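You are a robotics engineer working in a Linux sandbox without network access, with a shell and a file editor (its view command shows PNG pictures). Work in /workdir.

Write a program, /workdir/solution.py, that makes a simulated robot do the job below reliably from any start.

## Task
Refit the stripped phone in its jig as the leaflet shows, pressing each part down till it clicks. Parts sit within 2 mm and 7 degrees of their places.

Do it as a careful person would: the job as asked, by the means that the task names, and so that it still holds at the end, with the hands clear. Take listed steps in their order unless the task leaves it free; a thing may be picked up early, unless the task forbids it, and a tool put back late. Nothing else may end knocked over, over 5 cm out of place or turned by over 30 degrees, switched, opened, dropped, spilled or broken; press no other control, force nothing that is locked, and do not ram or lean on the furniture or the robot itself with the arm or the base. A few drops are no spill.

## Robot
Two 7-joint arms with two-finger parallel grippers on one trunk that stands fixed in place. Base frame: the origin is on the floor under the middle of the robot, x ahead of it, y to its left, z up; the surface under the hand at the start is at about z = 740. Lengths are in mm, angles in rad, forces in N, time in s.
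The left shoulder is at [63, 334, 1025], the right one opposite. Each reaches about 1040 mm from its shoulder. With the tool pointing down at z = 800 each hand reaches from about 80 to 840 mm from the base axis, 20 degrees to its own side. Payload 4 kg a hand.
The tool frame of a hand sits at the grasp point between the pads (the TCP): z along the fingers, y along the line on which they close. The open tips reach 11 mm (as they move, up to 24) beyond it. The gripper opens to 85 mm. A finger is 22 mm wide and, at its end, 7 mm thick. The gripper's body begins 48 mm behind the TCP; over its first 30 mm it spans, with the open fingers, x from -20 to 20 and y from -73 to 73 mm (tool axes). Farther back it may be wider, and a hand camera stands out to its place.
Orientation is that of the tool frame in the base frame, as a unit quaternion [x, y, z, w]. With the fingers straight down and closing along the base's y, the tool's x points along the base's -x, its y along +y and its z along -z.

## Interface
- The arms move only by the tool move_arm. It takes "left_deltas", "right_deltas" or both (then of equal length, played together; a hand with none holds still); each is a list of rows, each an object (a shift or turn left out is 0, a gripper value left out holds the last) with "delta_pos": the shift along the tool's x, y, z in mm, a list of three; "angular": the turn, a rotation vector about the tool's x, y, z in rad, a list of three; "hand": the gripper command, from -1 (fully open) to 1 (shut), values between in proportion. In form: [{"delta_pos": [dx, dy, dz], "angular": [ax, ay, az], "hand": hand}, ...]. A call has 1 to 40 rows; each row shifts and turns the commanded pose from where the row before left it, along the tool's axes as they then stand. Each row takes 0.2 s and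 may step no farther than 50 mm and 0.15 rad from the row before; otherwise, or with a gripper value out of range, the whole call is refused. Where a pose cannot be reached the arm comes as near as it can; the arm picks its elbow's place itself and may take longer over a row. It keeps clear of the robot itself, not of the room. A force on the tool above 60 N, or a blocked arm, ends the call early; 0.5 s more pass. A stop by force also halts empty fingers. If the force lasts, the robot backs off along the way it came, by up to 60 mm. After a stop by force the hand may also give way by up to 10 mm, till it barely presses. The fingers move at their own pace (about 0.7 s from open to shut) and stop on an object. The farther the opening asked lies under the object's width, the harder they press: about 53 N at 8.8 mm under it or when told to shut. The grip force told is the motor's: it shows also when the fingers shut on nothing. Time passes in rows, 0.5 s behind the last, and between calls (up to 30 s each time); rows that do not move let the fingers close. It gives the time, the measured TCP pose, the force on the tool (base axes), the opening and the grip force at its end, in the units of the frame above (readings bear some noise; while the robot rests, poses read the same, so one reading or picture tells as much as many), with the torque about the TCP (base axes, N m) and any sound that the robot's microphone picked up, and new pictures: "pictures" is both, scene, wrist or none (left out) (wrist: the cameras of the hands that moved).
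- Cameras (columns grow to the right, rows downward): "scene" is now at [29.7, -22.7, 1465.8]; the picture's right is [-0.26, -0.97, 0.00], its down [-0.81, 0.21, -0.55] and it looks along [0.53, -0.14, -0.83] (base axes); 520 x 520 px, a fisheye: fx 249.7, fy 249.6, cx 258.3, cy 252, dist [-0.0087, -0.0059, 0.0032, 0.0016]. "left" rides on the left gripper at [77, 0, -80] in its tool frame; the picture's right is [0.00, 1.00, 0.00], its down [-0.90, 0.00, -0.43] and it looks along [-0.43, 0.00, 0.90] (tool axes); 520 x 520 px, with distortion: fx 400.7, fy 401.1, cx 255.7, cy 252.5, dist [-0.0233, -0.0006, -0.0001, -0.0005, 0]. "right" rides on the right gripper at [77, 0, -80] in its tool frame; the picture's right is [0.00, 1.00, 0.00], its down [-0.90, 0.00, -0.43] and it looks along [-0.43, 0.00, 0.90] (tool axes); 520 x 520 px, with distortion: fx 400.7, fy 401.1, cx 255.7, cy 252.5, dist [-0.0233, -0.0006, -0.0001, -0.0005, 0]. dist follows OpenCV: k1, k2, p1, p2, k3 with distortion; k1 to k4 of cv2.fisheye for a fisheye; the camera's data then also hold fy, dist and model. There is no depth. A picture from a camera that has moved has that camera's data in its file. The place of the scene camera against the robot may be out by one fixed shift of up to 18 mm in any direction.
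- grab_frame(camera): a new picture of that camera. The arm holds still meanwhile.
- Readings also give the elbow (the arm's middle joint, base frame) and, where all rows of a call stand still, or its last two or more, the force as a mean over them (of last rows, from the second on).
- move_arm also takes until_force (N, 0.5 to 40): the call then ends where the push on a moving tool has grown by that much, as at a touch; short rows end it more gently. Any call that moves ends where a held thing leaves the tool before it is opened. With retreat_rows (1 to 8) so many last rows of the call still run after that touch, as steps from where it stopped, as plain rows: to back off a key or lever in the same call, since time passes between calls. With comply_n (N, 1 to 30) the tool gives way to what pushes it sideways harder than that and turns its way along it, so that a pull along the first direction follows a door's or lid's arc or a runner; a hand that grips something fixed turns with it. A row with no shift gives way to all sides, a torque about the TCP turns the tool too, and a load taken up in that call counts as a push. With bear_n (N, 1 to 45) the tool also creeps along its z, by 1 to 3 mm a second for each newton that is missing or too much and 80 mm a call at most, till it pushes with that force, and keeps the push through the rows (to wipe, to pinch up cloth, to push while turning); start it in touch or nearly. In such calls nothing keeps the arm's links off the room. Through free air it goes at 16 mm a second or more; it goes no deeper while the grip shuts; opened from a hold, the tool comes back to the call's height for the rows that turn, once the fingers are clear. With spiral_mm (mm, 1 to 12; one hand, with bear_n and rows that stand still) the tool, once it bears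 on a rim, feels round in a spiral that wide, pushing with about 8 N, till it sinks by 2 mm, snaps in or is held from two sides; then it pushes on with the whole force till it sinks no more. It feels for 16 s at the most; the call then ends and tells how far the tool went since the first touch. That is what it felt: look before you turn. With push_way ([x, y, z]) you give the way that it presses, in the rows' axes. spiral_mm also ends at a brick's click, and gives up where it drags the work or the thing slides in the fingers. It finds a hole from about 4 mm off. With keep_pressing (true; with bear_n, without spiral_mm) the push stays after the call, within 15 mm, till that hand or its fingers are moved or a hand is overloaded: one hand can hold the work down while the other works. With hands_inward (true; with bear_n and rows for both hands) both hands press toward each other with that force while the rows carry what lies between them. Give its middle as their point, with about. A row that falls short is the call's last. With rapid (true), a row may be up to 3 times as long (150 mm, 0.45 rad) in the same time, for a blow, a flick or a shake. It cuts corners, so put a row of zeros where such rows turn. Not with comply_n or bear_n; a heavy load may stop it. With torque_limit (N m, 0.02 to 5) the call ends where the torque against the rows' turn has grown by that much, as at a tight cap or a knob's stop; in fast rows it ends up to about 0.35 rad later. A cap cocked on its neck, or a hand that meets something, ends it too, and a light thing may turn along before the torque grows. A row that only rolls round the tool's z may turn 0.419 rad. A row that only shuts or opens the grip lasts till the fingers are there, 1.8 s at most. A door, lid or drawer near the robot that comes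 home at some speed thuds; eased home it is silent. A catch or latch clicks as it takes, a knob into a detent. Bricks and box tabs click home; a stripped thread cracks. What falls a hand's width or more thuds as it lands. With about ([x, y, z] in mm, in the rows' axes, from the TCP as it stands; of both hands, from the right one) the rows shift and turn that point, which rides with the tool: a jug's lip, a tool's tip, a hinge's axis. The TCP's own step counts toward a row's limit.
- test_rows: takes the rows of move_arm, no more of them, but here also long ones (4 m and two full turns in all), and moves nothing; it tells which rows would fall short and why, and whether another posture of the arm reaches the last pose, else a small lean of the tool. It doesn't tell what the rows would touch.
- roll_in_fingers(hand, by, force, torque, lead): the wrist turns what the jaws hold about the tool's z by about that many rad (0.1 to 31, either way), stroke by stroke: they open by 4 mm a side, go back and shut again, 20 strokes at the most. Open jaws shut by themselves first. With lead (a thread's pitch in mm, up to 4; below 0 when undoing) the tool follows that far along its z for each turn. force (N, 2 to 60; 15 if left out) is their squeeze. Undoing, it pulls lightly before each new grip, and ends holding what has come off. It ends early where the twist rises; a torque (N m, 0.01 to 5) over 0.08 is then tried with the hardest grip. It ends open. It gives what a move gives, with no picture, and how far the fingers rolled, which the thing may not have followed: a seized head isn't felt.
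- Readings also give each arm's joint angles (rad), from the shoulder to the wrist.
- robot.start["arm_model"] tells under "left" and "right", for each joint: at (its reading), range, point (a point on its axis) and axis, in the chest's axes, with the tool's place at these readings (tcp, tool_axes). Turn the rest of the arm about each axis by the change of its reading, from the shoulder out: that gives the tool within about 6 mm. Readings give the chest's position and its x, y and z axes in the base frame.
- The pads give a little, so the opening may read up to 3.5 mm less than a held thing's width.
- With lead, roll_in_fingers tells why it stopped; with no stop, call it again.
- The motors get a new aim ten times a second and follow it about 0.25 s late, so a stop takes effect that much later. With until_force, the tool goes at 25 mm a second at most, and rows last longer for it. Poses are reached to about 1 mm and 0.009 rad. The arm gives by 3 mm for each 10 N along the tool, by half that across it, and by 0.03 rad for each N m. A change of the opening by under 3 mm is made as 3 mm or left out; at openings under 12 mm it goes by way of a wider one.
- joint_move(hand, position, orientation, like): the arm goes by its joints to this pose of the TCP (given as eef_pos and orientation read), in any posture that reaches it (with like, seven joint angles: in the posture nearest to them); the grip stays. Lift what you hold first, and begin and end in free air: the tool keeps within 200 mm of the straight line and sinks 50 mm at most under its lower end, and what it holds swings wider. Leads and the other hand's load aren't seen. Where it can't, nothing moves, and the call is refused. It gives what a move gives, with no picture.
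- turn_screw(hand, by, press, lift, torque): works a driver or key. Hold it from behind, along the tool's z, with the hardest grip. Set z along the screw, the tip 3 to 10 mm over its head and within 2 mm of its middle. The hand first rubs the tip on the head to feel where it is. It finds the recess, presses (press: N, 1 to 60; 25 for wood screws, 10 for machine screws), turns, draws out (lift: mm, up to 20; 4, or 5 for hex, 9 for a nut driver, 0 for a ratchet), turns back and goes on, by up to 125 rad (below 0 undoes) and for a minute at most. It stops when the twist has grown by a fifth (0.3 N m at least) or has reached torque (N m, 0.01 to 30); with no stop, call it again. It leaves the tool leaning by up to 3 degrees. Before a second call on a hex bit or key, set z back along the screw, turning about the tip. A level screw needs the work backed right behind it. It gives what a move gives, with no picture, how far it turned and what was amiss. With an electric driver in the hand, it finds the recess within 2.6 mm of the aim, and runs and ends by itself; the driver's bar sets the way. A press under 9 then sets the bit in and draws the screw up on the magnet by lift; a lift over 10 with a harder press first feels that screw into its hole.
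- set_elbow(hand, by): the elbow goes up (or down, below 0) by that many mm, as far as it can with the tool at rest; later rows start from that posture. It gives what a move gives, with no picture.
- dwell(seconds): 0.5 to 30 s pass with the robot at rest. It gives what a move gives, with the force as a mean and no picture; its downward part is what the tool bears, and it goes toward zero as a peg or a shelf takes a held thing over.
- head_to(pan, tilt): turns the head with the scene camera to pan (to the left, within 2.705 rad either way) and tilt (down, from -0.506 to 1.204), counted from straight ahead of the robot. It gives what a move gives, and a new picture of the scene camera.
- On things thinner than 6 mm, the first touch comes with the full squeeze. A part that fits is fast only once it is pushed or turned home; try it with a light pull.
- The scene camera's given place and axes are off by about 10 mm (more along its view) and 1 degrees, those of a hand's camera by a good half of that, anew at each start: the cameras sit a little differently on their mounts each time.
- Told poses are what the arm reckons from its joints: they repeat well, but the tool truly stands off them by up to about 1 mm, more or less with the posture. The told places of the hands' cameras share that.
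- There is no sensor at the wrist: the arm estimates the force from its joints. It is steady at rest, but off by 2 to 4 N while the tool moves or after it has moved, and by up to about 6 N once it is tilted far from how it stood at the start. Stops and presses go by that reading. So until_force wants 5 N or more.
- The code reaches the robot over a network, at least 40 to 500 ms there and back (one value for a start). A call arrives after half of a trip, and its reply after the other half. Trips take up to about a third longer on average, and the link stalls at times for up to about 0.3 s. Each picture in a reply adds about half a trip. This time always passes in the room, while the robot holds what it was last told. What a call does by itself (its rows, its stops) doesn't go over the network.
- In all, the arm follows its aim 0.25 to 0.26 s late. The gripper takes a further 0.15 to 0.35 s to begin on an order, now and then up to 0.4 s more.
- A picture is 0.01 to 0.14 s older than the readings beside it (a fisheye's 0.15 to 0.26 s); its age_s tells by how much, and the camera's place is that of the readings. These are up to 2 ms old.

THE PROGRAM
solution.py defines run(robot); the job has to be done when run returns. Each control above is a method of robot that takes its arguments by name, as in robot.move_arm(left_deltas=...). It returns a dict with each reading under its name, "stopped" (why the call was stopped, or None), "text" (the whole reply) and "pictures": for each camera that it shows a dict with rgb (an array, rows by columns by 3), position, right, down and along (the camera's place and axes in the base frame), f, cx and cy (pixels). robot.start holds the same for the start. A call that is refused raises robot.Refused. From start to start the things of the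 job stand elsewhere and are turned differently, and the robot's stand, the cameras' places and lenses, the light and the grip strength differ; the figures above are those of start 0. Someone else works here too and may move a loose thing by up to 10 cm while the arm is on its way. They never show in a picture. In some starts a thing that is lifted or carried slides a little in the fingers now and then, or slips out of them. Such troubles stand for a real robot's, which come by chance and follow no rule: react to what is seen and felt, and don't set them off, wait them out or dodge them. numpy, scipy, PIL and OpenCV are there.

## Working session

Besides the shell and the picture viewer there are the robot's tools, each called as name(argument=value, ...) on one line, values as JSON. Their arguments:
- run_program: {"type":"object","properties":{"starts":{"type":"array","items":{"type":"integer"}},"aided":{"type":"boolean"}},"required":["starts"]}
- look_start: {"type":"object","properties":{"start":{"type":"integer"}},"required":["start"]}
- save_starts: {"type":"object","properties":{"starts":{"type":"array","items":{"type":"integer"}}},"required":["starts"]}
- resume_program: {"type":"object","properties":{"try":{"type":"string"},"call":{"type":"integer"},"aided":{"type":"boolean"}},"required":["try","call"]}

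Start 0 reads:
time: 0.0
left_eef_pos: [544.8, 310.5, 991.8]
left_orientation: [0.0, 1.0, 0.0, 0.001]
left_contact_force: [0.0, 0.0, 0.0]
left_moment: [0.0, 0.0, 0.0]
left_opening: 85.2
left_grip_force: 0.1
left_joint angles: [0.648, 0.613, 1.052, 1.463, -0.536, 1.374, -2.712]
left_elbow: [262.0, 187.8, 1366.0]
right_eef_pos: [443.1, -122.2, 1042.8]
right_orientation: [0.0, 1.0, 0.0, 0.0]
right_contact_force: [0.0, 0.0, 0.0]
right_moment: [0.0, 0.0, 0.0]
right_opening: 85.2
right_grip_force: 0.1
right_joint angles: [0.079, 0.377, -0.606, 1.473, 0.216, 1.358, 2.445]
right_elbow: [211.9, -325.0, 1416.9]
chest position: [0.0, -0.0, 1024.7]
chest axes: [[1.0, 0.0, 0.0], [0.0, 1.0, 0.0], [0.0, 0.0, 1.0]]
head pan, tilt: [-0.26, 0.988]
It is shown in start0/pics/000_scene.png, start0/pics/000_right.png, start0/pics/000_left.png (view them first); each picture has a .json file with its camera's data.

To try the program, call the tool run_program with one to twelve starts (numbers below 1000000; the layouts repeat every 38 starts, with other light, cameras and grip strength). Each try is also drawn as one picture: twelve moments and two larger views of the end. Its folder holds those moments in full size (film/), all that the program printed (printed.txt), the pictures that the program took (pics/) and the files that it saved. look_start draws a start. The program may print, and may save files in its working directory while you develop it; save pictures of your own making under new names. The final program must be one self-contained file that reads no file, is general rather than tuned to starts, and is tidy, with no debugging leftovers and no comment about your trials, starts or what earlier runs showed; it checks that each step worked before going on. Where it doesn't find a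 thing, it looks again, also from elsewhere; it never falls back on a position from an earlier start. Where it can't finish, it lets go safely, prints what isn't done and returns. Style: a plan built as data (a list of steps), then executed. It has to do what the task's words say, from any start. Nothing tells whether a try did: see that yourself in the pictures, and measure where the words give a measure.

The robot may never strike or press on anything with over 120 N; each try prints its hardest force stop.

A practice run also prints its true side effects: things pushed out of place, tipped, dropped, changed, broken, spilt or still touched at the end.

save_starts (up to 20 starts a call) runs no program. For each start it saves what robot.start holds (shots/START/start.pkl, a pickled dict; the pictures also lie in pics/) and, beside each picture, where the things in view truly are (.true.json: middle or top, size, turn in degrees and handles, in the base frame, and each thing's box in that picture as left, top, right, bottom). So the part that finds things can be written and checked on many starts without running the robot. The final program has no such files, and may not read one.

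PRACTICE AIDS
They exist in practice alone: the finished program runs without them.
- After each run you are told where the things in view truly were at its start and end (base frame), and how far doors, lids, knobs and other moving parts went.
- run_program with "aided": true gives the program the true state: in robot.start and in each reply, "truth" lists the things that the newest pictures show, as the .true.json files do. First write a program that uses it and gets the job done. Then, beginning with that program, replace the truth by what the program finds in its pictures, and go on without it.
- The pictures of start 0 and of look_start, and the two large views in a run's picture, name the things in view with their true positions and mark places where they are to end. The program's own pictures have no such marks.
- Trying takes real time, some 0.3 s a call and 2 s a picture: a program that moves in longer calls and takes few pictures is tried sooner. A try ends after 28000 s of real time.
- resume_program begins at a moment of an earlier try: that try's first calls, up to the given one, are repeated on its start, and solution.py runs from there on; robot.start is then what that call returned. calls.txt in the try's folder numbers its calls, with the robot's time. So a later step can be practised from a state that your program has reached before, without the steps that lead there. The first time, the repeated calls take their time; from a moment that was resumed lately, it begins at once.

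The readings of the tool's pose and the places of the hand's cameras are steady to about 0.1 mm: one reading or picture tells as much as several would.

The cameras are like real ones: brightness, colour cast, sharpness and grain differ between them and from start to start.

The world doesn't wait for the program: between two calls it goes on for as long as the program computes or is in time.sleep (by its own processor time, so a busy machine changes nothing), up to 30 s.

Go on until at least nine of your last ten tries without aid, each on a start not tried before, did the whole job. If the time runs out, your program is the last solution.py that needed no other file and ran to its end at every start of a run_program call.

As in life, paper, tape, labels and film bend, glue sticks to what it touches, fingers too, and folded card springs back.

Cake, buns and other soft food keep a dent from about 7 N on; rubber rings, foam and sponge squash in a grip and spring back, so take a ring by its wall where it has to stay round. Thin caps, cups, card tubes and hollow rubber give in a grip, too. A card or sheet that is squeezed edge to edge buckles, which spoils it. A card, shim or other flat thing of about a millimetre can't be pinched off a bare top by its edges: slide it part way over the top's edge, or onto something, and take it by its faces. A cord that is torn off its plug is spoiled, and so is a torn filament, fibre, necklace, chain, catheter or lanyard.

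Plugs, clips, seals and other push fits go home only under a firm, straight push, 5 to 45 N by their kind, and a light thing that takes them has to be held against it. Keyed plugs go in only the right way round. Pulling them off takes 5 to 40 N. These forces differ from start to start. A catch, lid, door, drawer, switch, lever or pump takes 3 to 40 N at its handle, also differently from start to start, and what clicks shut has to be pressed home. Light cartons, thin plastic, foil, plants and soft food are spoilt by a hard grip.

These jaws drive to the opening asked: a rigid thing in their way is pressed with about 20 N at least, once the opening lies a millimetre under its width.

```bash
cd /workdir; ls -laR . | head -50; cat start0/pics/*.json
```

```text
.:
total 16
drwxr-xr-x  4 agent agent 4096 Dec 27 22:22 .
drwxr-xr-x 22 root  root  4096 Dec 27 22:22 ..
drwxr-xr-x  2 agent agent 4096 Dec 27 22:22 pics
drwxr-xr-x  3 agent agent 4096 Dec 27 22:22 start0

./pics:
total 8
drwxr-xr-x 2 agent agent 4096 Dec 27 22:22 .
drwxr-xr-x 4 agent agent 4096 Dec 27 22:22 ..

./start0:
total 12
drwxr-xr-x 3 agent agent 4096 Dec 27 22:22 .
drwxr-xr-x 4 agent agent 4096 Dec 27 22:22 ..
drwxr-xr-x 2 agent agent 4096 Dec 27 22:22 pics

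./start0/pics:
total 1088
drwxr-xr-x 2 agent agent   4096 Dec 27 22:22 .
drwxr-xr-x 3 agent agent   4096 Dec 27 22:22 ..
-rw-r--r-- 1 agent agent    275 Jan  1  1970 000_left.json
-rw-r--r-- 1 agent agent 353692 Jan  1  1970 000_left.png
-rw-r--r-- 1 agent agent    277 Jan  1  1970 000_right.json
-rw-r--r-- 1 agent agent 415901 Jan  1  1970 000_right.png
-rw-r--r-- 1 agent agent    272 Jan  1  1970 000_scene.json
-rw-r--r-- 1 agent agent 315427 Jan  1  1970 000_scene.png
{"position": [468.4, 312.0, 1071.6], "right": [0.002, 1.0, -0.0007], "down": [0.9015, -0.0014, 0.4328], "along": [0.4328, -0.0015, -0.9015], "f": 400.7, "cx": 255.7, "cy": 252.5, "fy": 401.1, "dist": [-0.0233, -0.0006, -0.0001, -0.0005, 0], "model": "radial", "age_s": 0.074}{"position": [364.7, -122.8, 1122.6], "right": [0.0013, 1.0, -0.0006], "down": [0.9025, -0.0009, 0.4308], "along": [0.4308, -0.0011, -0.9025], "f": 400.7, "cx": 255.7, "cy": 252.5, "fy": 401.1, "dist": [-0.0233, -0.0006, -0.0001, -0.0005, 0], "model": "radial", "age_s": 0.076}{"position": [29.7, -22.7, 1465.8], "right": [-0.2563, -0.9666, 0.0], "down": [-0.8068, 0.214, -0.5507], "along": [0.5323, -0.1412, -0.8347], "f": 249.7, "cx": 258.3, "cy": 252.0, "fy": 249.6, "dist": [-0.0087, -0.0059, 0.0032, 0.0016], "model": "fisheye", "age_s": 0.182}
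```

View /workdir/start0/pics/000_scene.png

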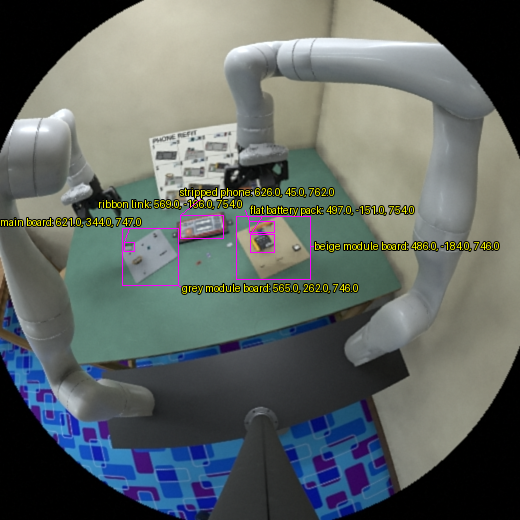

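View /workdir/start0/pics/000_right.png

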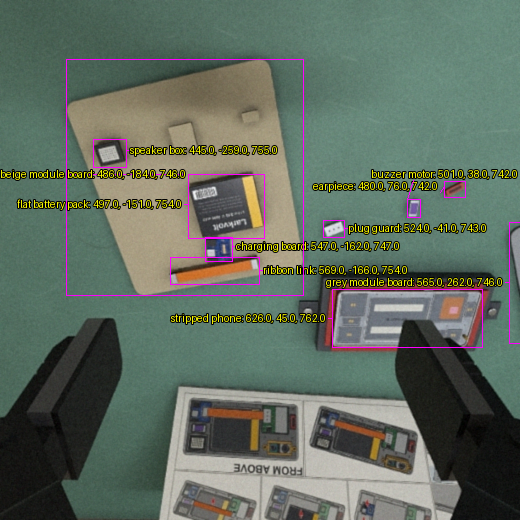

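View /workdir/start0/pics/000_left.png

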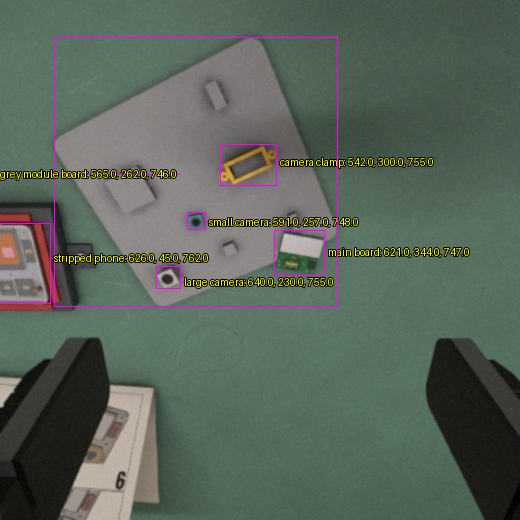

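save_starts(starts=[0,1,2,3,4,5,6,7,8,9,10,11,12,13,14,15,16,17,18,19])

```text
shots/0: start.pkl, pics/000_scene.true.json, pics/000_right.true.json, pics/000_left.true.json
shots/1: start.pkl, pics/000_scene.true.json, pics/000_right.true.json, pics/000_left.true.json
shots/2: start.pkl, pics/000_scene.true.json, pics/000_right.true.json, pics/000_left.true.json
shots/3: start.pkl, pics/000_scene.true.json, pics/000_right.true.json, pics/000_left.true.json
shots/4: start.pkl, pics/000_scene.true.json, pics/000_right.true.json, pics/000_left.true.json
shots/5: start.pkl, pics/000_scene.true.json, pics/000_right.true.json, pics/000_left.true.json
shots/6: start.pkl, pics/000_scene.true.json, pics/000_right.true.json, pics/000_left.true.json
shots/7: start.pkl, pics/000_scene.true.json, pics/000_right.true.json, pics/000_left.true.json
shots/8: start.pkl, pics/000_scene.true.json, pics/000_right.true.json, pics/000_left.true.json
shots/9: start.pkl, pics/000_scene.true.json, pics/000_right.true.json, pics/000_left.true.json
shots/10: start.pkl, pics/000_scene.true.json, pics/000_right.true.json, pics/000_left.true.json
shots/11: start.pkl, pics/000_scene.true.json, pics/000_right.true.json, pics/000_left.true.json
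shots/12: start.pkl, pics/000_scene.true.json, pics/000_right.true.json, pics/000_left.true.json
shots/13: start.pkl, pics/000_scene.true.json, pics/000_right.true.json, pics/000_left.true.json
shots/14: start.pkl, pics/000_scene.true.json, pics/000_right.true.json, pics/000_left.true.json
shots/15: start.pkl, pics/000_scene.true.json, pics/000_right.true.json, pics/000_left.true.json
shots/16: start.pkl, pics/000_scene.true.json, pics/000_right.true.json, pics/000_left.true.json
shots/17: start.pkl, pics/000_scene.true.json, pics/000_right.true.json, pics/000_left.true.json
shots/18: start.pkl, pics/000_scene.true.json, pics/000_right.true.json, pics/000_left.true.json
shots/19: start.pkl, pics/000_scene.true.json, pics/000_right.true.json, pics/000_left.true.json
```

look_start(start=1)

```text
time: 0.0
left_eef_pos: [463.3, 283.4, 1021.1]
left_orientation: [0.0, 1.0, 0.0, 0.0]
left_contact_force: [0.0, 0.0, 0.0]
left_moment: [0.0, 0.0, 0.0]
left_opening: 85.2
left_grip_force: 0.1
left_joint angles: [-0.424, 0.347, -0.737, 1.616, 0.241, 1.272, 2.787]
left_elbow: [183.8, 394.2, 1422.0]
right_eef_pos: [526.5, -133.3, 1014.4]
right_orientation: [0.0, 1.0, 0.001, 0.0]
right_contact_force: [0.0, 0.0, 0.0]
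right_moment: [0.0, 0.0, 0.0]
right_opening: 85.2
right_grip_force: 0.0
right_joint angles: [0.01, 0.588, -0.691, 1.286, 0.365, 1.393, 2.459]
right_elbow: [290.0, -333.9, 1377.1]
chest position: [0.0, 0.1, 1024.6]
chest axes: [[1.0, 0.0004, 0.0], [-0.0004, 1.0, 0.0], [0.0, 0.0, 1.0]]
head pan, tilt: [-0.07, 1.201]
pictures: runs/002_start1/pics/000_scene.png, runs/002_start1/pics/000_right.png, runs/002_start1/pics/000_left.png
```

```bash
cd /workdir; ls -R shots/0 runs; cat shots/0/pics/*true.json; python3 -c "
import pickle
d=pickle.load(open('shots/0/start.pkl','rb'))
for k,v in d.items():
    if k!='pictures': print(k,repr(v))
for k,v in d['pictures'].items(): print(k,{a:(b if a!='rgb' else b.shape) for a,b in v.items()})
"; nproc; free -g; python3 -V; pip list 2>/dev/null
```

```text
runs:
002_start1

runs/002_start1:
pics

runs/002_start1/pics:
000_left.json
000_left.png
000_right.json
000_right.png
000_scene.json
000_scene.png

shots/0:
pics
start.pkl

shots/0/pics:
000_left.json
000_left.png
000_left.true.json
000_right.json
000_right.png
000_right.true.json
000_scene.json
000_scene.png
000_scene.true.json
{"time_s": 0.0, "things": [{"name": "large camera", "centre": [640.0, 230.0, 755.0], "size": [15.0, 15.0, 6.0], "yaw": -65.0, "tilt": 0, "foot_top_z": [752.0, 758.0], "box": [156, 266, 180, 288]}, {"name": "small camera", "centre": [591.0, 257.0, 748.0], "size": [12.0, 12.0, 6.0], "yaw": -170.0, "tilt": 0, "foot_top_z": [745.0, 751.0], "box": [187, 212, 205, 229]}, {"name": "earpiece", "centre": [480.0, 76.0, 742.0], "size": [7.0, 18.0, 5.0], "yaw": 31.0, "tilt": 0, "foot_top_z": [740.0, 745.0]}, {"name": "camera clamp", "centre": [542.0, 300.0, 755.0], "size": [47.0, 18.0, 5.0], "yaw": -65.0, "tilt": 0, "foot_top_z": [752.0, 757.0], "box": [220, 144, 276, 185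]}, {"name": "main board", "centre": [621.0, 344.0, 747.0], "size": [36.0, 36.0, 4.0], "yaw": -11.0, "tilt": 0, "foot_top_z": [745.0, 749.0], "box": [274, 230, 324, 275]}, {"name": "plug guard", "centre": [524.0, -41.0, 743.0], "size": [11.0, 19.0, 5.0], "yaw": -156.0, "tilt": 0, "foot_top_z": [740.0, 745.0]}, {"name": "buzzer motor", "centre": [501.0, 38.0, 742.0], "size": [18.0, 9.0, 5.0], "yaw": 1.0, "tilt": 0, "foot_top_z": [740.0, 745.0]}, {"name": "charging board", "centre": [547.0, -162.0, 747.0], "size": [26.0, 26.0, 4.0], "yaw": -88.0, "tilt": 0, "foot_top_z": [745.0, 749.0]}, {"name": "speaker box", "centre": [445.0, -259.0, 755.0], "size": [24.0, 20.0, 6.0], "yaw": -78.0, "tilt": 0, "foot_top_z": [752.0, 757.0]}, {"name": "flat battery pack", "centre": [497.0, -151.0, 754.0], "size": [64.0, 54.0, 5.0], "yaw": -78.0, "tilt": 0, "foot_top_z": [752.0, 757.0]}, {"name": "ribbon link", "centre": [569.0, -166.0, 754.0], "size": [95.0, 12.0, 5.0], "yaw": -78.0, "tilt": 0, "foot_top_z": [752.0, 757.0]}, {"name": "grey module board", "centre": [565.0, 262.0, 746.0], "size": [180.0, 170.0, 12.0], "yaw": -65.0, "tilt": 0, "foot_top_z": [740.0, 752.0], "box": [54, 37, 337, 306]}, {"name": "beige module board", "centre": [486.0, -184.0, 746.0], "size": [190.0, 210.0, 12.0], "yaw": -78.0, "tilt": 0, "foot_top_z": [740.0, 752.0]}, {"name": "stripped phone", "centre": [626.0, 45.0, 762.0], "size": [156.0, 74.0, 13.0], "yaw": -90.0, "tilt": 0, "foot_top_z": [756.0, 769.0], "box": [-18, 223, 50, 303]}]}{"time_s": 0.0, "things": [{"name": "large camera", "centre": [640.0, 230.0, 755.0], "size": [15.0, 15.0, 6.0], "yaw": -65.0, "tilt": 0, "foot_top_z": [752.0, 758.0]}, {"name": "small camera", "centre": [591.0, 257.0, 748.0], "size": [12.0, 12.0, 6.0], "yaw": -170.0, "tilt": 0, "foot_top_z":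 [745.0, 751.0]}, {"name": "earpiece", "centre": [480.0, 76.0, 742.0], "size": [7.0, 18.0, 5.0], "yaw": 31.0, "tilt": 0, "foot_top_z": [740.0, 745.0], "box": [444, 181, 465, 197]}, {"name": "camera clamp", "centre": [542.0, 300.0, 755.0], "size": [47.0, 18.0, 5.0], "yaw": -65.0, "tilt": 0, "foot_top_z": [752.0, 757.0]}, {"name": "main board", "centre": [621.0, 344.0, 747.0], "size": [36.0, 36.0, 4.0], "yaw": -11.0, "tilt": 0, "foot_top_z": [745.0, 749.0]}, {"name": "plug guard", "centre": [524.0, -41.0, 743.0], "size": [11.0, 19.0, 5.0], "yaw": -156.0, "tilt": 0, "foot_top_z": [740.0, 745.0], "box": [323, 220, 344, 237]}, {"name": "buzzer motor", "centre": [501.0, 38.0, 742.0], "size": [18.0, 9.0, 5.0], "yaw": 1.0, "tilt": 0, "foot_top_z": [740.0, 745.0], "box": [407, 199, 420, 217]}, {"name": "charging board", "centre": [547.0, -162.0, 747.0], "size": [26.0, 26.0, 4.0], "yaw": -88.0, "tilt": 0, "foot_top_z": [745.0, 749.0], "box": [205, 237, 232, 261]}, {"name": "speaker box", "centre": [445.0, -259.0, 755.0], "size": [24.0, 20.0, 6.0], "yaw": -78.0, "tilt": 0, "foot_top_z": [752.0, 757.0], "box": [93, 139, 126, 167]}, {"name": "flat battery pack", "centre": [497.0, -151.0, 754.0], "size": [64.0, 54.0, 5.0], "yaw": -78.0, "tilt": 0, "foot_top_z": [752.0, 757.0], "box": [188, 174, 264, 238]}, {"name": "ribbon link", "centre": [569.0, -166.0, 754.0], "size": [95.0, 12.0, 5.0], "yaw": -78.0, "tilt": 0, "foot_top_z": [752.0, 757.0], "box": [170, 257, 259, 284]}, {"name": "grey module board", "centre": [565.0, 262.0, 746.0], "size": [180.0, 170.0, 12.0], "yaw": -65.0, "tilt": 0, "foot_top_z": [740.0, 752.0], "box": [509, 222, 529, 343]}, {"name": "beige module board", "centre": [486.0, -184.0, 746.0], "size": [190.0, 210.0, 12.0], "yaw": -78.0, "tilt": 0, "foot_top_z": [740.0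, 752.0], "box": [66, 59, 303, 295]}, {"name": "stripped phone", "centre": [626.0, 45.0, 762.0], "size": [156.0, 74.0, 13.0], "yaw": -90.0, "tilt": 0, "foot_top_z": [756.0, 769.0], "box": [332, 289, 482, 347]}]}{"time_s": 0.0, "things": [{"name": "large camera", "centre": [640.0, 230.0, 755.0], "size": [15.0, 15.0, 6.0], "yaw": -65.0, "tilt": 0, "foot_top_z": [752.0, 758.0]}, {"name": "small camera", "centre": [591.0, 257.0, 748.0], "size": [12.0, 12.0, 6.0], "yaw": -170.0, "tilt": 0, "foot_top_z": [745.0, 751.0]}, {"name": "earpiece", "centre": [480.0, 76.0, 742.0], "size": [7.0, 18.0, 5.0], "yaw": 31.0, "tilt": 0, "foot_top_z": [740.0, 745.0]}, {"name": "camera clamp", "centre": [542.0, 300.0, 755.0], "size": [47.0, 18.0, 5.0], "yaw": -65.0, "tilt": 0, "foot_top_z": [752.0, 757.0]}, {"name": "main board", "centre": [621.0, 344.0, 747.0], "size": [36.0, 36.0, 4.0], "yaw": -11.0, "tilt": 0, "foot_top_z": [745.0, 749.0], "box": [124, 242, 134, 251]}, {"name": "plug guard", "centre": [524.0, -41.0, 743.0], "size": [11.0, 19.0, 5.0], "yaw": -156.0, "tilt": 0, "foot_top_z": [740.0, 745.0]}, {"name": "buzzer motor", "centre": [501.0, 38.0, 742.0], "size": [18.0, 9.0, 5.0], "yaw": 1.0, "tilt": 0, "foot_top_z": [740.0, 745.0]}, {"name": "charging board", "centre": [547.0, -162.0, 747.0], "size": [26.0, 26.0, 4.0], "yaw": -88.0, "tilt": 0, "foot_top_z": [745.0, 749.0]}, {"name": "speaker box", "centre": [445.0, -259.0, 755.0], "size": [24.0, 20.0, 6.0], "yaw": -78.0, "tilt": 0, "foot_top_z": [752.0, 757.0]}, {"name": "flat battery pack", "centre": [497.0, -151.0, 754.0], "size": [64.0, 54.0, 5.0], "yaw": -78.0, "tilt": 0, "foot_top_z": [752.0, 757.0], "box": [250, 234, 274, 252]}, {"name": "ribbon link", "centre": [569.0, -166.0, 754.0], "size": [95.0, 12.0, 5.0], "yaw": -78.0,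 "tilt": 0, "foot_top_z": [752.0, 757.0], "box": [249, 221, 274, 232]}, {"name": "grey module board", "centre": [565.0, 262.0, 746.0], "size": [180.0, 170.0, 12.0], "yaw": -65.0, "tilt": 0, "foot_top_z": [740.0, 752.0], "box": [122, 228, 178, 285]}, {"name": "beige module board", "centre": [486.0, -184.0, 746.0], "size": [190.0, 210.0, 12.0], "yaw": -78.0, "tilt": 0, "foot_top_z": [740.0, 752.0], "box": [236, 216, 310, 279]}, {"name": "stripped phone", "centre": [626.0, 45.0, 762.0], "size": [156.0, 74.0, 13.0], "yaw": -90.0, "tilt": 0, "foot_top_z": [756.0, 769.0], "box": [180, 215, 223, 238]}]}stopped None
text 'time: 0.0\nleft_eef_pos: [544.8, 310.5, 991.8]\nleft_orientation: [0.0, 1.0, 0.0, 0.001]\nleft_contact_force: [0.0, 0.0, 0.0]\nleft_moment: [0.0, 0.0, 0.0]\nleft_opening: 85.2\nleft_grip_force: 0.1\nleft_joint angles: [0.648, 0.613, 1.052, 1.463, -0.536, 1.374, -2.712]\nleft_elbow: [262.0, 187.8, 1366.0]\nright_eef_pos: [443.1, -122.2, 1042.8]\nright_orientation: [0.0, 1.0, 0.0, 0.0]\nright_contact_force: [0.0, 0.0, 0.0]\nright_moment: [0.0, 0.0, 0.0]\nright_opening: 85.2\nright_grip_force: 0.1\nright_joint angles: [0.079, 0.377, -0.606, 1.473, 0.216, 1.358, 2.445]\nright_elbow: [211.9, -325.0, 1416.9]\nchest position: [0.0, -0.0, 1024.7]\nchest axes: [[1.0, 0.0, 0.0], [0.0, 1.0, 0.0], [0.0, 0.0, 1.0]]\nhead pan, tilt: [-0.26, 0.988]'
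time 0.0
left_eef_pos [544.8, 310.5, 991.8]
left_orientation [0.0, 1.0, 0.0, 0.001]
left_contact_force [0.0, 0.0, 0.0]
left_moment [0.0, 0.0, 0.0]
left_opening 85.2
left_grip_force 0.1
left_joint angles [0.648, 0.613, 1.052, 1.463, -0.536, 1.374, -2.712]
left_elbow [262.0, 187.8, 1366.0]
right_eef_pos [443.1, -122.2, 1042.8]
right_orientation [0.0, 1.0, 0.0, 0.0]
right_contact_force [0.0, 0.0, 0.0]
right_moment [0.0, 0.0, 0.0]
right_opening 85.2
right_grip_force 0.1
right_joint angles [0.079, 0.377, -0.606, 1.473, 0.216, 1.358, 2.445]
right_elbow [211.9, -325.0, 1416.9]
chest position [0.0, -0.0, 1024.7]
chest axes [[1.0, 0.0, 0.0], [0.0, 1.0, 0.0], [0.0, 0.0, 1.0]]
head pan, tilt [-0.26, 0.988]
arm_model {'left': {'at': [0.64787, 0.61348, 1.05296, 1.46224, -0.53617, 1.37323, -2.71154], 'range': [[-3.05433, 3.05433], [-2.19911, 2.19911], [-3.05433, 3.05433], [0.03491, 2.53073], [-3.05433, 3.05433], [-2.04204, 2.04204], [-3.05433, 3.05433]], 'point': [[60.0, 330.0, -128.4], [63.2, 334.3, 0.0], [163.7, 266.3, 172.0], [261.9, 187.9, 340.9], [449.5, 267.8, 297.1], [544.1, 310.9, 276.5], [544.5, 310.7, 109.0]], 'axis': [[0.0, 0.0, -1.0], [0.6035, 0.7973, 0.0], [0.459, -0.3475, 0.8177], [-0.2678, 0.8234, 0.5002], [0.8919, 0.4083, -0.1946], [-0.4164, 0.9092, -0.001], [0.0019, -0.0003, -1.0]], 'slides': [False, False, False, False, False, False, False], 'tcp': [544.8, 310.6, -33.0], 'tool_axes': [[-1.0, 0.0005, -0.0019], [0.0005, 1.0, -0.0003], [0.0019, -0.0003, -1.0]]}, 'right': {'at': [0.07854, 0.37682, -0.6058, 1.47358, 0.21607, 1.35856, 2.44486], 'range': [[-3.05433, 3.05433], [-2.19911, 2.19911], [-3.05433, 3.05433], [0.03491, 2.53073], [-3.05433, 3.05433], [-2.04204, 2.04204], [-3.05433, 3.05433]], 'point': [[60.0, -330.0, -128.4], [60.4, -335.4, 0.0], [138.1, -335.6, 195.6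], [211.5, -324.6, 392.6], [364.0, -188.8, 349.9], [443.2, -122.2, 327.6], [443.1, -122.1, 160.1]], 'axis': [[0.0, 0.0, 1.0], [-0.0785, 0.9969, 0.0], [-0.3669, -0.0289, -0.9298], [-0.5924, 0.7779, 0.2096], [-0.7495, -0.6276, 0.2109], [-0.642, 0.7667, 0.0], [0.0002, 0.0002, 1.0]], 'slides': [False, False, False, False, False, False, False], 'tcp': [443.1, -122.2, 18.1], 'tool_axes': [[-1.0, -0.0003, 0.0002], [-0.0003, 1.0, -0.0002], [-0.0002, -0.0002, -1.0]]}}
scene {'position': array([  29.7,  -22.7, 1465.8]), 'right': array([-0.2563, -0.9666,  0.    ]), 'down': array([-0.8068,  0.214 , -0.5507]), 'along': array([ 0.5323, -0.1412, -0.8347]), 'f': 249.7, 'cx': 258.3, 'cy': 252.0, 'fy': 249.6, 'dist': array([-0.0087, -0.0059,  0.0032,  0.0016]), 'model': 'fisheye', 'age_s': 0.182, 'rgb': (520, 520, 3)}
right {'position': array([ 364.7, -122.8, 1122.6]), 'right': array([ 1.3e-03,  1.0e+00, -6.0e-04]), 'down': array([ 9.025e-01, -9.000e-04,  4.308e-01]), 'along': array([ 0.4308, -0.0011, -0.9025]), 'f': 400.7, 'cx': 255.7, 'cy': 252.5, 'fy': 401.1, 'dist': array([-0.0233, -0.0006, -0.0001, -0.0005,  0.    ]), 'model': 'radial', 'age_s': 0.076, 'rgb': (520, 520, 3)}
left {'position': array([ 468.4,  312. , 1071.6]), 'right': array([ 2.e-03,  1.e+00, -7.e-04]), 'down': array([ 0.9015, -0.0014,  0.4328]), 'along': array([ 0.4328, -0.0015, -0.9015]), 'f': 400.7, 'cx': 255.7, 'cy': 252.5, 'fy': 401.1, 'dist': array([-0.0233, -0.0006, -0.0001, -0.0005,  0.    ]), 'model': 'radial', 'age_s': 0.074, 'rgb': (520, 520, 3)}
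2
               total        used        free      shared  buff/cache   available
Mem:               3           0           3           0           0           3
Swap:              0           0           0
Python 3.13.15
```

View /workdir/runs/002_start1/pics/000_scene.png

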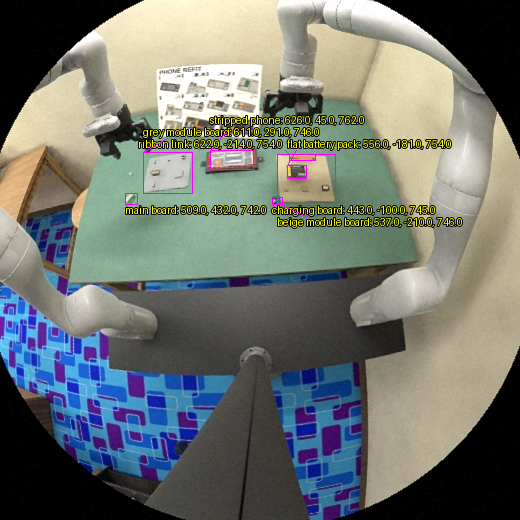

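View /workdir/runs/002_start1/pics/000_right.png

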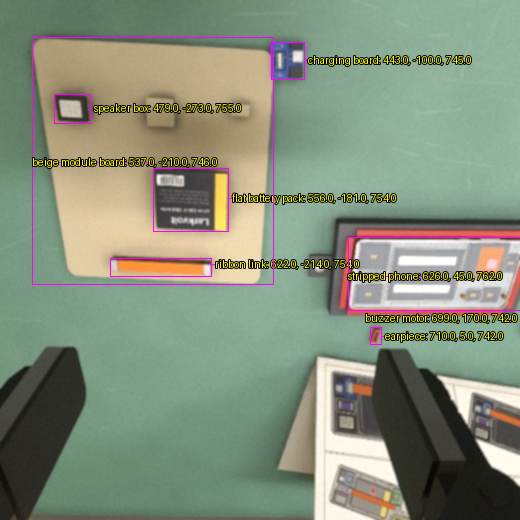

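View /workdir/runs/002_start1/pics/000_left.png

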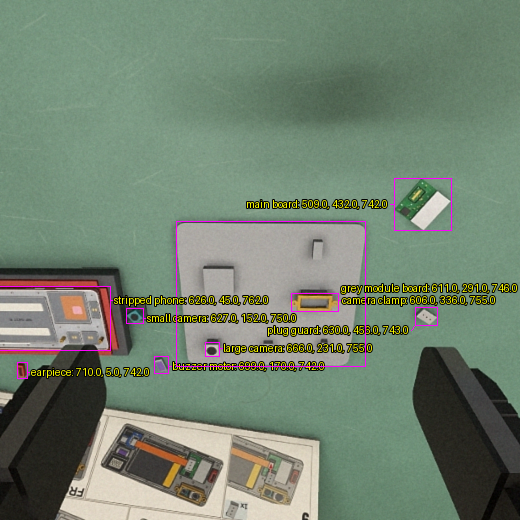

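save_starts(starts=[20,21,22,23,24,25,26,27,28,29,30,31,32,33,34,35,36,37,38,39])

```text
shots/20: start.pkl, pics/000_scene.true.json, pics/000_right.true.json, pics/000_left.true.json
shots/21: start.pkl, pics/000_scene.true.json, pics/000_right.true.json, pics/000_left.true.json
shots/22: start.pkl, pics/000_scene.true.json, pics/000_right.true.json, pics/000_left.true.json
shots/23: start.pkl, pics/000_scene.true.json, pics/000_right.true.json, pics/000_left.true.json
shots/24: start.pkl, pics/000_scene.true.json, pics/000_right.true.json, pics/000_left.true.json
shots/25: start.pkl, pics/000_scene.true.json, pics/000_right.true.json, pics/000_left.true.json
shots/26: start.pkl, pics/000_scene.true.json, pics/000_right.true.json, pics/000_left.true.json
shots/27: start.pkl, pics/000_scene.true.json, pics/000_right.true.json, pics/000_left.true.json
shots/28: start.pkl, pics/000_scene.true.json, pics/000_right.true.json, pics/000_left.true.json
shots/29: start.pkl, pics/000_scene.true.json, pics/000_right.true.json, pics/000_left.true.json
shots/30: start.pkl, pics/000_scene.true.json, pics/000_right.true.json, pics/000_left.true.json
shots/31: start.pkl, pics/000_scene.true.json, pics/000_right.true.json, pics/000_left.true.json
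shots/32: start.pkl, pics/000_scene.true.json, pics/000_right.true.json, pics/000_left.true.json
shots/33: start.pkl, pics/000_scene.true.json, pics/000_right.true.json, pics/000_left.true.json
shots/34: start.pkl, pics/000_scene.true.json, pics/000_right.true.json, pics/000_left.true.json
shots/35: start.pkl, pics/000_scene.true.json, pics/000_right.true.json, pics/000_left.true.json
shots/36: start.pkl, pics/000_scene.true.json, pics/000_right.true.json, pics/000_left.true.json
shots/37: start.pkl, pics/000_scene.true.json, pics/000_right.true.json, pics/000_left.true.json
shots/38: start.pkl, pics/000_scene.true.json, pics/000_right.true.json, pics/000_left.true.json
shots/39: start.pkl, pics/000_scene.true.json, pics/000_right.true.json, pics/000_left.true.json
```

```bash
cd /workdir; python3 -c "
import json,glob
T={}
for s in range(20):
    d=json.load(open(f'shots/{s}/pics/000_scene.true.json'))
    for t in d['things']:
        T.setdefault(t['name'],[]).append((s,t))
for n,l in T.items():
    print(n, set(tuple(t['size']) for s,t in l), set(k for s,t in l for k in t))
    print('   ', ' | '.join('%d: %d %d %d y%d t%d'%(s,*t['centre'],t['yaw'],t['tilt']) for s,t in l))
"; python3 -c "import numpy,scipy,cv2,PIL;print(numpy.__version__,scipy.__version__,cv2.__version__,PIL.__version__)"; python3 -c "import torch" ; python3 -c "import sklearn"; python3 -c "import matplotlib"; which gcc cc g++
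```

```text
large camera {(15.0, 15.0, 6.0)} {'size', 'centre', 'yaw', 'tilt', 'name', 'foot_top_z'}
    0: 640 230 755 y-65 t0 | 1: 666 231 755 y-90 t0 | 2: 661 224 755 y-92 t0 | 3: 731 222 755 y-86 t0 | 4: 704 279 755 y-84 t0 | 5: 713 185 755 y-88 t0 | 6: 689 90 755 y-93 t0 | 7: 671 180 755 y-90 t0 | 8: 587 195 755 y-103 t0 | 9: 796 285 755 y-70 t0 | 10: 594 186 755 y-91 t0 | 11: 570 142 755 y-113 t0 | 12: 571 194 755 y-117 t0 | 14: 671 180 755 y-90 t0 | 15: 693 119 755 y-92 t0 | 16: 642 163 755 y-86 t0 | 17: 541 82 755 y-122 t0 | 18: 648 91 755 y-118 t0 | 19: 510 149 755 y-120 t0
small camera {(12.0, 12.0, 6.0)} {'size', 'centre', 'yaw', 'tilt', 'name', 'foot_top_z'}
    0: 591 257 748 y-170 t0 | 1: 627 152 750 y-147 t0 | 2: 566 284 748 y72 t0 | 3: 638 137 743 y-168 t0 | 4: 763 78 743 y-178 t0 | 5: 506 -8 743 y6 t0 | 6: 599 218 748 y-178 t0 | 7: 721 132 743 y-2 t0 | 8: 590 453 743 y88 t0 | 9: 445 27 743 y7 t0 | 10: 722 147 743 y116 t0 | 11: 505 30 743 y-5 t0 | 12: 723 156 743 y59 t0 | 13: 594 425 743 y-27 t0 | 14: 441 130 743 y117 t0 | 15: 720 209 748 y43 t0 | 16: 643 60 745 y-119 t18 | 17: 570 175 748 y107 t0 | 18: 535 -131 743 y-96 t0 | 19: 388 235 743 y-116 t0
earpiece {(7.0, 18.0, 5.0)} {'size', 'centre', 'yaw', 'tilt', 'name', 'foot_top_z'}
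    0: 480 76 742 y31 t0 | 1: 710 5 742 y-98 t0 | 2: 670 287 754 y76 t47 | 3: 542 51 742 y1 t0 | 4: 594 51 742 y130 t0 | 5: 645 385 742 y-169 t0 | 6: 664 288 742 y70 t0 | 7: 510 306 742 y8 t0 | 8: 635 287 747 y-68 t0 | 9: 533 -3 742 y23 t0 | 10: 561 347 742 y82 t0 | 11: 494 218 747 y38 t0 | 12: 544 204 747 y-176 t0 | 14: 427 68 742 y-58 t0 | 15: 849 -115 742 y36 t0 | 16: 687 80 742 y13 t0 | 17: 485 208 747 y-163 t0 | 18: 684 357 742 y-98 t0 | 19: 709 20 742 y-118 t0
camera clamp {(47.0, 18.0, 5.0)} {'size', 'centre', 'box', 'yaw', 'tilt', 'name', 'foot_top_z'}
    0: 542 300 755 y-65 t0 | 1: 606 336 755 y-90 t0 | 2: 605 331 755 y-92 t0 | 4: 633 377 755 y-84 t0 | 5: 649 287 755 y-88 t0 | 6: 634 198 755 y-93 t0 | 7: 611 285 755 y-90 t0 | 8: 552 311 755 y-103 t0 | 9: 704 363 755 y-70 t0 | 10: 537 293 755 y-91 t0 | 11: 556 262 755 y-113 t0 | 12: 565 315 755 y-117 t0 | 14: 611 285 755 y-90 t0 | 15: 637 227 755 y-92 t0 | 16: 574 263 755 y-86 t0 | 17: 545 203 755 y-122 t0 | 18: 644 212 755 y-118 t0 | 19: 509 270 755 y-120 t0
main board {(36.0, 36.0, 4.0)} {'size', 'centre', 'box', 'yaw', 'tilt', 'name', 'foot_top_z'}
    0: 621 344 747 y-11 t0 | 1: 509 432 742 y-124 t0 | 2: 428 146 742 y104 t0 | 3: 437 254 742 y-52 t0 | 4: 535 -38 742 y-142 t0 | 5: 826 236 742 y-20 t0 | 6: 495 131 742 y-23 t0 | 7: 476 33 742 y-61 t0 | 8: 713 121 742 y134 t0 | 9: 522 388 742 y8 t0 | 10: 467 233 747 y119 t0 | 11: 474 -20 742 y-129 t0 | 12: 719 73 742 y85 t0 | 13: 553 111 742 y126 t0 | 14: 471 -18 742 y-166 t0 | 15: 732 253 746 y67 t10 | 16: 716 -78 742 y154 t0 | 17: 528 293 745 y3 t9 | 18: 481 -73 742 y166 t0 | 19: 568 175 746 y158 t10
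plug guard {(11.0, 19.0, 5.0)} {'size', 'centre', 'yaw', 'tilt', 'name', 'foot_top_z'}
    0: 524 -41 743 y-156 t0 | 1: 630 456 743 y146 t0 | 2: 615 152 743 y-100 t0 | 3: 873 341 743 y-114 t0 | 4: 889 329 743 y-155 t0 | 5: 474 -37 743 y-3 t0 | 6: 488 -107 743 y-160 t0 | 7: 718 37 743 y145 t0 | 8: 532 -12 743 y-17 t0 | 9: 555 191 743 y135 t0 | 10: 439 31 743 y-80 t0 | 11: 490 160 748 y-131 t0 | 12: 534 9 743 y-104 t0 | 14: 799 315 743 y81 t0 | 15: 792 13 743 y5 t0 | 16: 513 -16 743 y155 t0 | 17: 595 352 743 y14 t0 | 19: 738 52 743 y-118 t0
buzzer motor {(18.0, 9.0, 5.0)} {'size', 'centre', 'yaw', 'tilt', 'name', 'foot_top_z'}
    0: 501 38 742 y1 t0 | 1: 699 170 742 y-164 t0 | 2: 743 -107 742 y73 t0 | 3: 462 -60 742 y-17 t0 | 4: 724 188 742 y-56 t0 | 6: 740 -87 742 y56 t0 | 7: 714 -87 742 y169 t0 | 8: 711 -36 742 y62 t0 | 9: 773 -16 742 y-151 t0 | 10: 406 -199 742 y-74 t0 | 11: 709 15 742 y51 t0 | 12: 697 -177 742 y-91 t0 | 13: 661 -285 747 y-25 t0 | 14: 789 -242 742 y-104 t0 | 15: 658 -463 747 y-98 t0 | 16: 565 75 742 y126 t0 | 17: 773 -326 747 y5 t29 | 18: 581 -294 747 y85 t0 | 19: 649 -318 747 y38 t0
charging board {(26.0, 26.0, 4.0)} {'size', 'centre', 'box', 'yaw', 'tilt', 'name', 'foot_top_z'}
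    0: 547 -162 747 y-88 t0 | 1: 443 -100 745 y91 t12 | 2: 385 -181 742 y-33 t0 | 3: 696 146 742 y9 t0 | 4: 599 -131 747 y129 t18 | 5: 464 -314 746 y175 t15 | 6: 619 -306 747 y-132 t0 | 7: 868 -256 742 y-55 t0 | 8: 624 -155 747 y74 t0 | 9: 702 -91 747 y79 t0 | 10: 514 -39 742 y78 t0 | 11: 707 -156 742 y-31 t0 | 12: 533 -288 747 y-103 t0 | 13: 667 -236 747 y136 t0 | 14: 484 -152 746 y113 t14 | 15: 610 -384 747 y-71 t0 | 16: 482 -123 742 y-179 t0 | 17: 624 -253 747 y132 t0 | 18: 704 -88 742 y45 t0 | 19: 540 -145 752 y-118 t17
speaker box {(24.0, 20.0, 6.0)} {'size', 'centre', 'box', 'yaw', 'tilt', 'name', 'foot_top_z'}
    0: 445 -259 755 y-78 t0 | 1: 479 -273 755 y-93 t0 | 2: 471 -270 755 y-123 t0 | 3: 601 -317 755 y-74 t0 | 4: 570 -307 755 y-73 t0 | 5: 521 -334 755 y-85 t0 | 6: 473 -352 755 y-101 t0 | 7: 506 -321 755 y-121 t0 | 8: 514 -287 755 y-86 t0 | 9: 621 -276 755 y-64 t0 | 10: 607 -301 755 y-87 t0 | 11: 612 -394 755 y-89 t0 | 12: 498 -336 755 y-77 t0 | 13: 543 -332 755 y-83 t0 | 14: 483 -317 755 y-87 t0 | 15: 630 -433 755 y-100 t0 | 16: 475 -370 755 y-102 t0 | 17: 615 -379 755 y-84 t0 | 18: 450 -345 755 y-94 t0 | 19: 550 -286 755 y-93 t0
flat battery pack {(64.0, 54.0, 5.0)} {'size', 'centre', 'box', 'yaw', 'tilt', 'name', 'foot_top_z'}
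    0: 497 -151 754 y-78 t0 | 1: 556 -181 754 y-93 t0 | 2: 584 -230 754 y-123 t0 | 3: 645 -206 754 y-74 t0 | 4: 613 -195 754 y-73 t0 | 5: 586 -233 754 y-85 t0 | 6: 563 -272 754 y-101 t0 | 7: 618 -278 754 y-121 t0 | 8: 580 -187 754 y-86 t0 | 9: 644 -158 754 y-64 t0 | 10: 675 -202 754 y-87 t0 | 11: 683 -297 754 y-89 t0 | 12: 548 -227 754 y-77 t0 | 13: 604 -229 754 y-83 t0 | 14: 550 -218 754 y-87 t0 | 15: 718 -351 754 y-100 t0 | 16: 567 -293 754 y-102 t0 | 17: 678 -278 754 y-84 t0 | 18: 529 -255 754 y-94 t0 | 19: 627 -194 754 y-93 t0
ribbon link {(95.0, 12.0, 5.0)} {'size', 'centre', 'box', 'yaw', 'tilt', 'name', 'foot_top_z'}
    0: 569 -166 754 y-78 t0 | 1: 622 -214 754 y-93 t0 | 2: 624 -292 754 y-123 t0 | 3: 718 -216 754 y-74 t0 | 4: 685 -205 754 y-73 t0 | 5: 655 -257 754 y-85 t0 | 6: 623 -314 754 y-101 t0 | 7: 659 -338 754 y-121 t0 | 8: 649 -212 754 y-86 t0 | 9: 717 -155 754 y-64 t0 | 10: 744 -228 754 y-87 t0 | 11: 751 -326 754 y-89 t0 | 12: 620 -242 754 y-77 t0 | 13: 674 -251 754 y-83 t0 | 14: 619 -244 754 y-87 t0 | 15: 778 -392 754 y-100 t0 | 16: 626 -336 754 y-102 t0 | 17: 748 -301 754 y-84 t0 | 18: 594 -290 754 y-94 t0 | 19: 693 -228 754 y-93 t0
grey module board {(180.0, 170.0, 12.0)} {'size', 'centre', 'box', 'yaw', 'tilt', 'name', 'foot_top_z'}
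    0: 565 262 746 y-65 t0 | 1: 611 291 746 y-90 t0 | 2: 608 286 746 y-92 t0 | 4: 643 333 746 y-84 t0 | 5: 656 243 746 y-88 t0 | 6: 637 153 746 y-93 t0 | 7: 616 240 746 y-90 t0 | 8: 547 266 746 y-103 t0 | 9: 724 323 746 y-70 t0 | 10: 541 248 746 y-91 t0 | 11: 543 218 746 y-113 t0 | 12: 549 273 746 y-117 t0 | 14: 616 240 746 y-90 t0 | 15: 640 181 746 y-92 t0 | 16: 583 218 746 y-86 t0 | 17: 526 162 746 y-122 t0 | 18: 627 170 746 y-118 t0 | 19: 491 228 746 y-120 t0
beige module board {(190.0, 210.0, 12.0)} {'size', 'centre', 'box', 'yaw', 'tilt', 'name', 'foot_top_z'}
    0: 486 -184 746 y-78 t0 | 1: 537 -210 746 y-93 t0 | 2: 552 -245 746 y-123 t0 | 3: 636 -239 746 y-74 t0 | 4: 604 -229 746 y-73 t0 | 5: 571 -264 746 y-85 t0 | 6: 539 -298 746 y-101 t0 | 7: 587 -294 746 y-121 t0 | 8: 564 -218 746 y-86 t0 | 9: 641 -193 746 y-64 t0 | 10: 659 -233 746 y-87 t0 | 11: 666 -328 746 y-89 t0 | 12: 538 -261 746 y-77 t0 | 13: 590 -261 746 y-83 t0 | 14: 534 -249 746 y-87 t0 | 15: 695 -378 746 y-100 t0 | 16: 543 -318 746 y-102 t0 | 17: 663 -309 746 y-84 t0 | 18: 509 -284 746 y-94 t0 | 19: 608 -224 746 y-93 t0
stripped phone {(156.0, 74.0, 13.0)} {'size', 'centre', 'box', 'yaw', 'tilt', 'name', 'foot_top_z'}
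    0: 626 45 762 y-90 t0 | 1: 626 45 762 y-90 t0 | 2: 626 -5 762 y-90 t0 | 3: 676 -5 762 y-90 t0 | 4: 676 45 762 y-90 t0 | 5: 676 -5 762 y-90 t0 | 6: 626 -55 762 y-90 t0 | 7: 626 -5 762 y-90 t0 | 8: 626 45 762 y-90 t0 | 9: 626 45 762 y-90 t0 | 10: 626 -5 762 y-90 t0 | 11: 626 -55 762 y-90 t0 | 12: 626 -5 762 y-90 t0 | 13: 676 -5 762 y-90 t0 | 14: 626 -5 762 y-90 t0 | 15: 726 -105 762 y-90 t0 | 16: 626 -55 762 y-90 t0 | 17: 676 -55 762 y-90 t0 | 18: 626 -55 762 y-90 t0 | 19: 626 -5 762 y-90 t0
refit leaflet {(420.0, 193.0, 265.0)} {'size', 'centre', 'box', 'yaw', 'tilt', 'name', 'foot_top_z'}
    8: 878 117 873 y-86 t0 | 14: 845 78 873 y-93 t0
2.3.5 1.16.1 4.12.0 12.3.0Traceback (most recent call last):
  File "<string>", line 1, in <module>
    import torch
ModuleNotFoundError: No module named 'torch'
Traceback (most recent call last):
  File "<string>", line 1, in <module>
    import sklearn
ModuleNotFoundError: No module named 'sklearn'
Traceback (most recent call last):
  File "<string>", line 1, in <module>
    import matplotlib
ModuleNotFoundError: No module named 'matplotlib'
which: no gcc in (/usr/local/sbin:/usr/local/bin:/usr/sbin:/usr/bin:/sbin:/bin)
which: no cc in (/usr/local/sbin:/usr/local/bin:/usr/sbin:/usr/bin:/sbin:/bin)
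which: no g++ in (/usr/local/sbin:/usr/local/bin:/usr/sbin:/usr/bin:/sbin:/bin)
```

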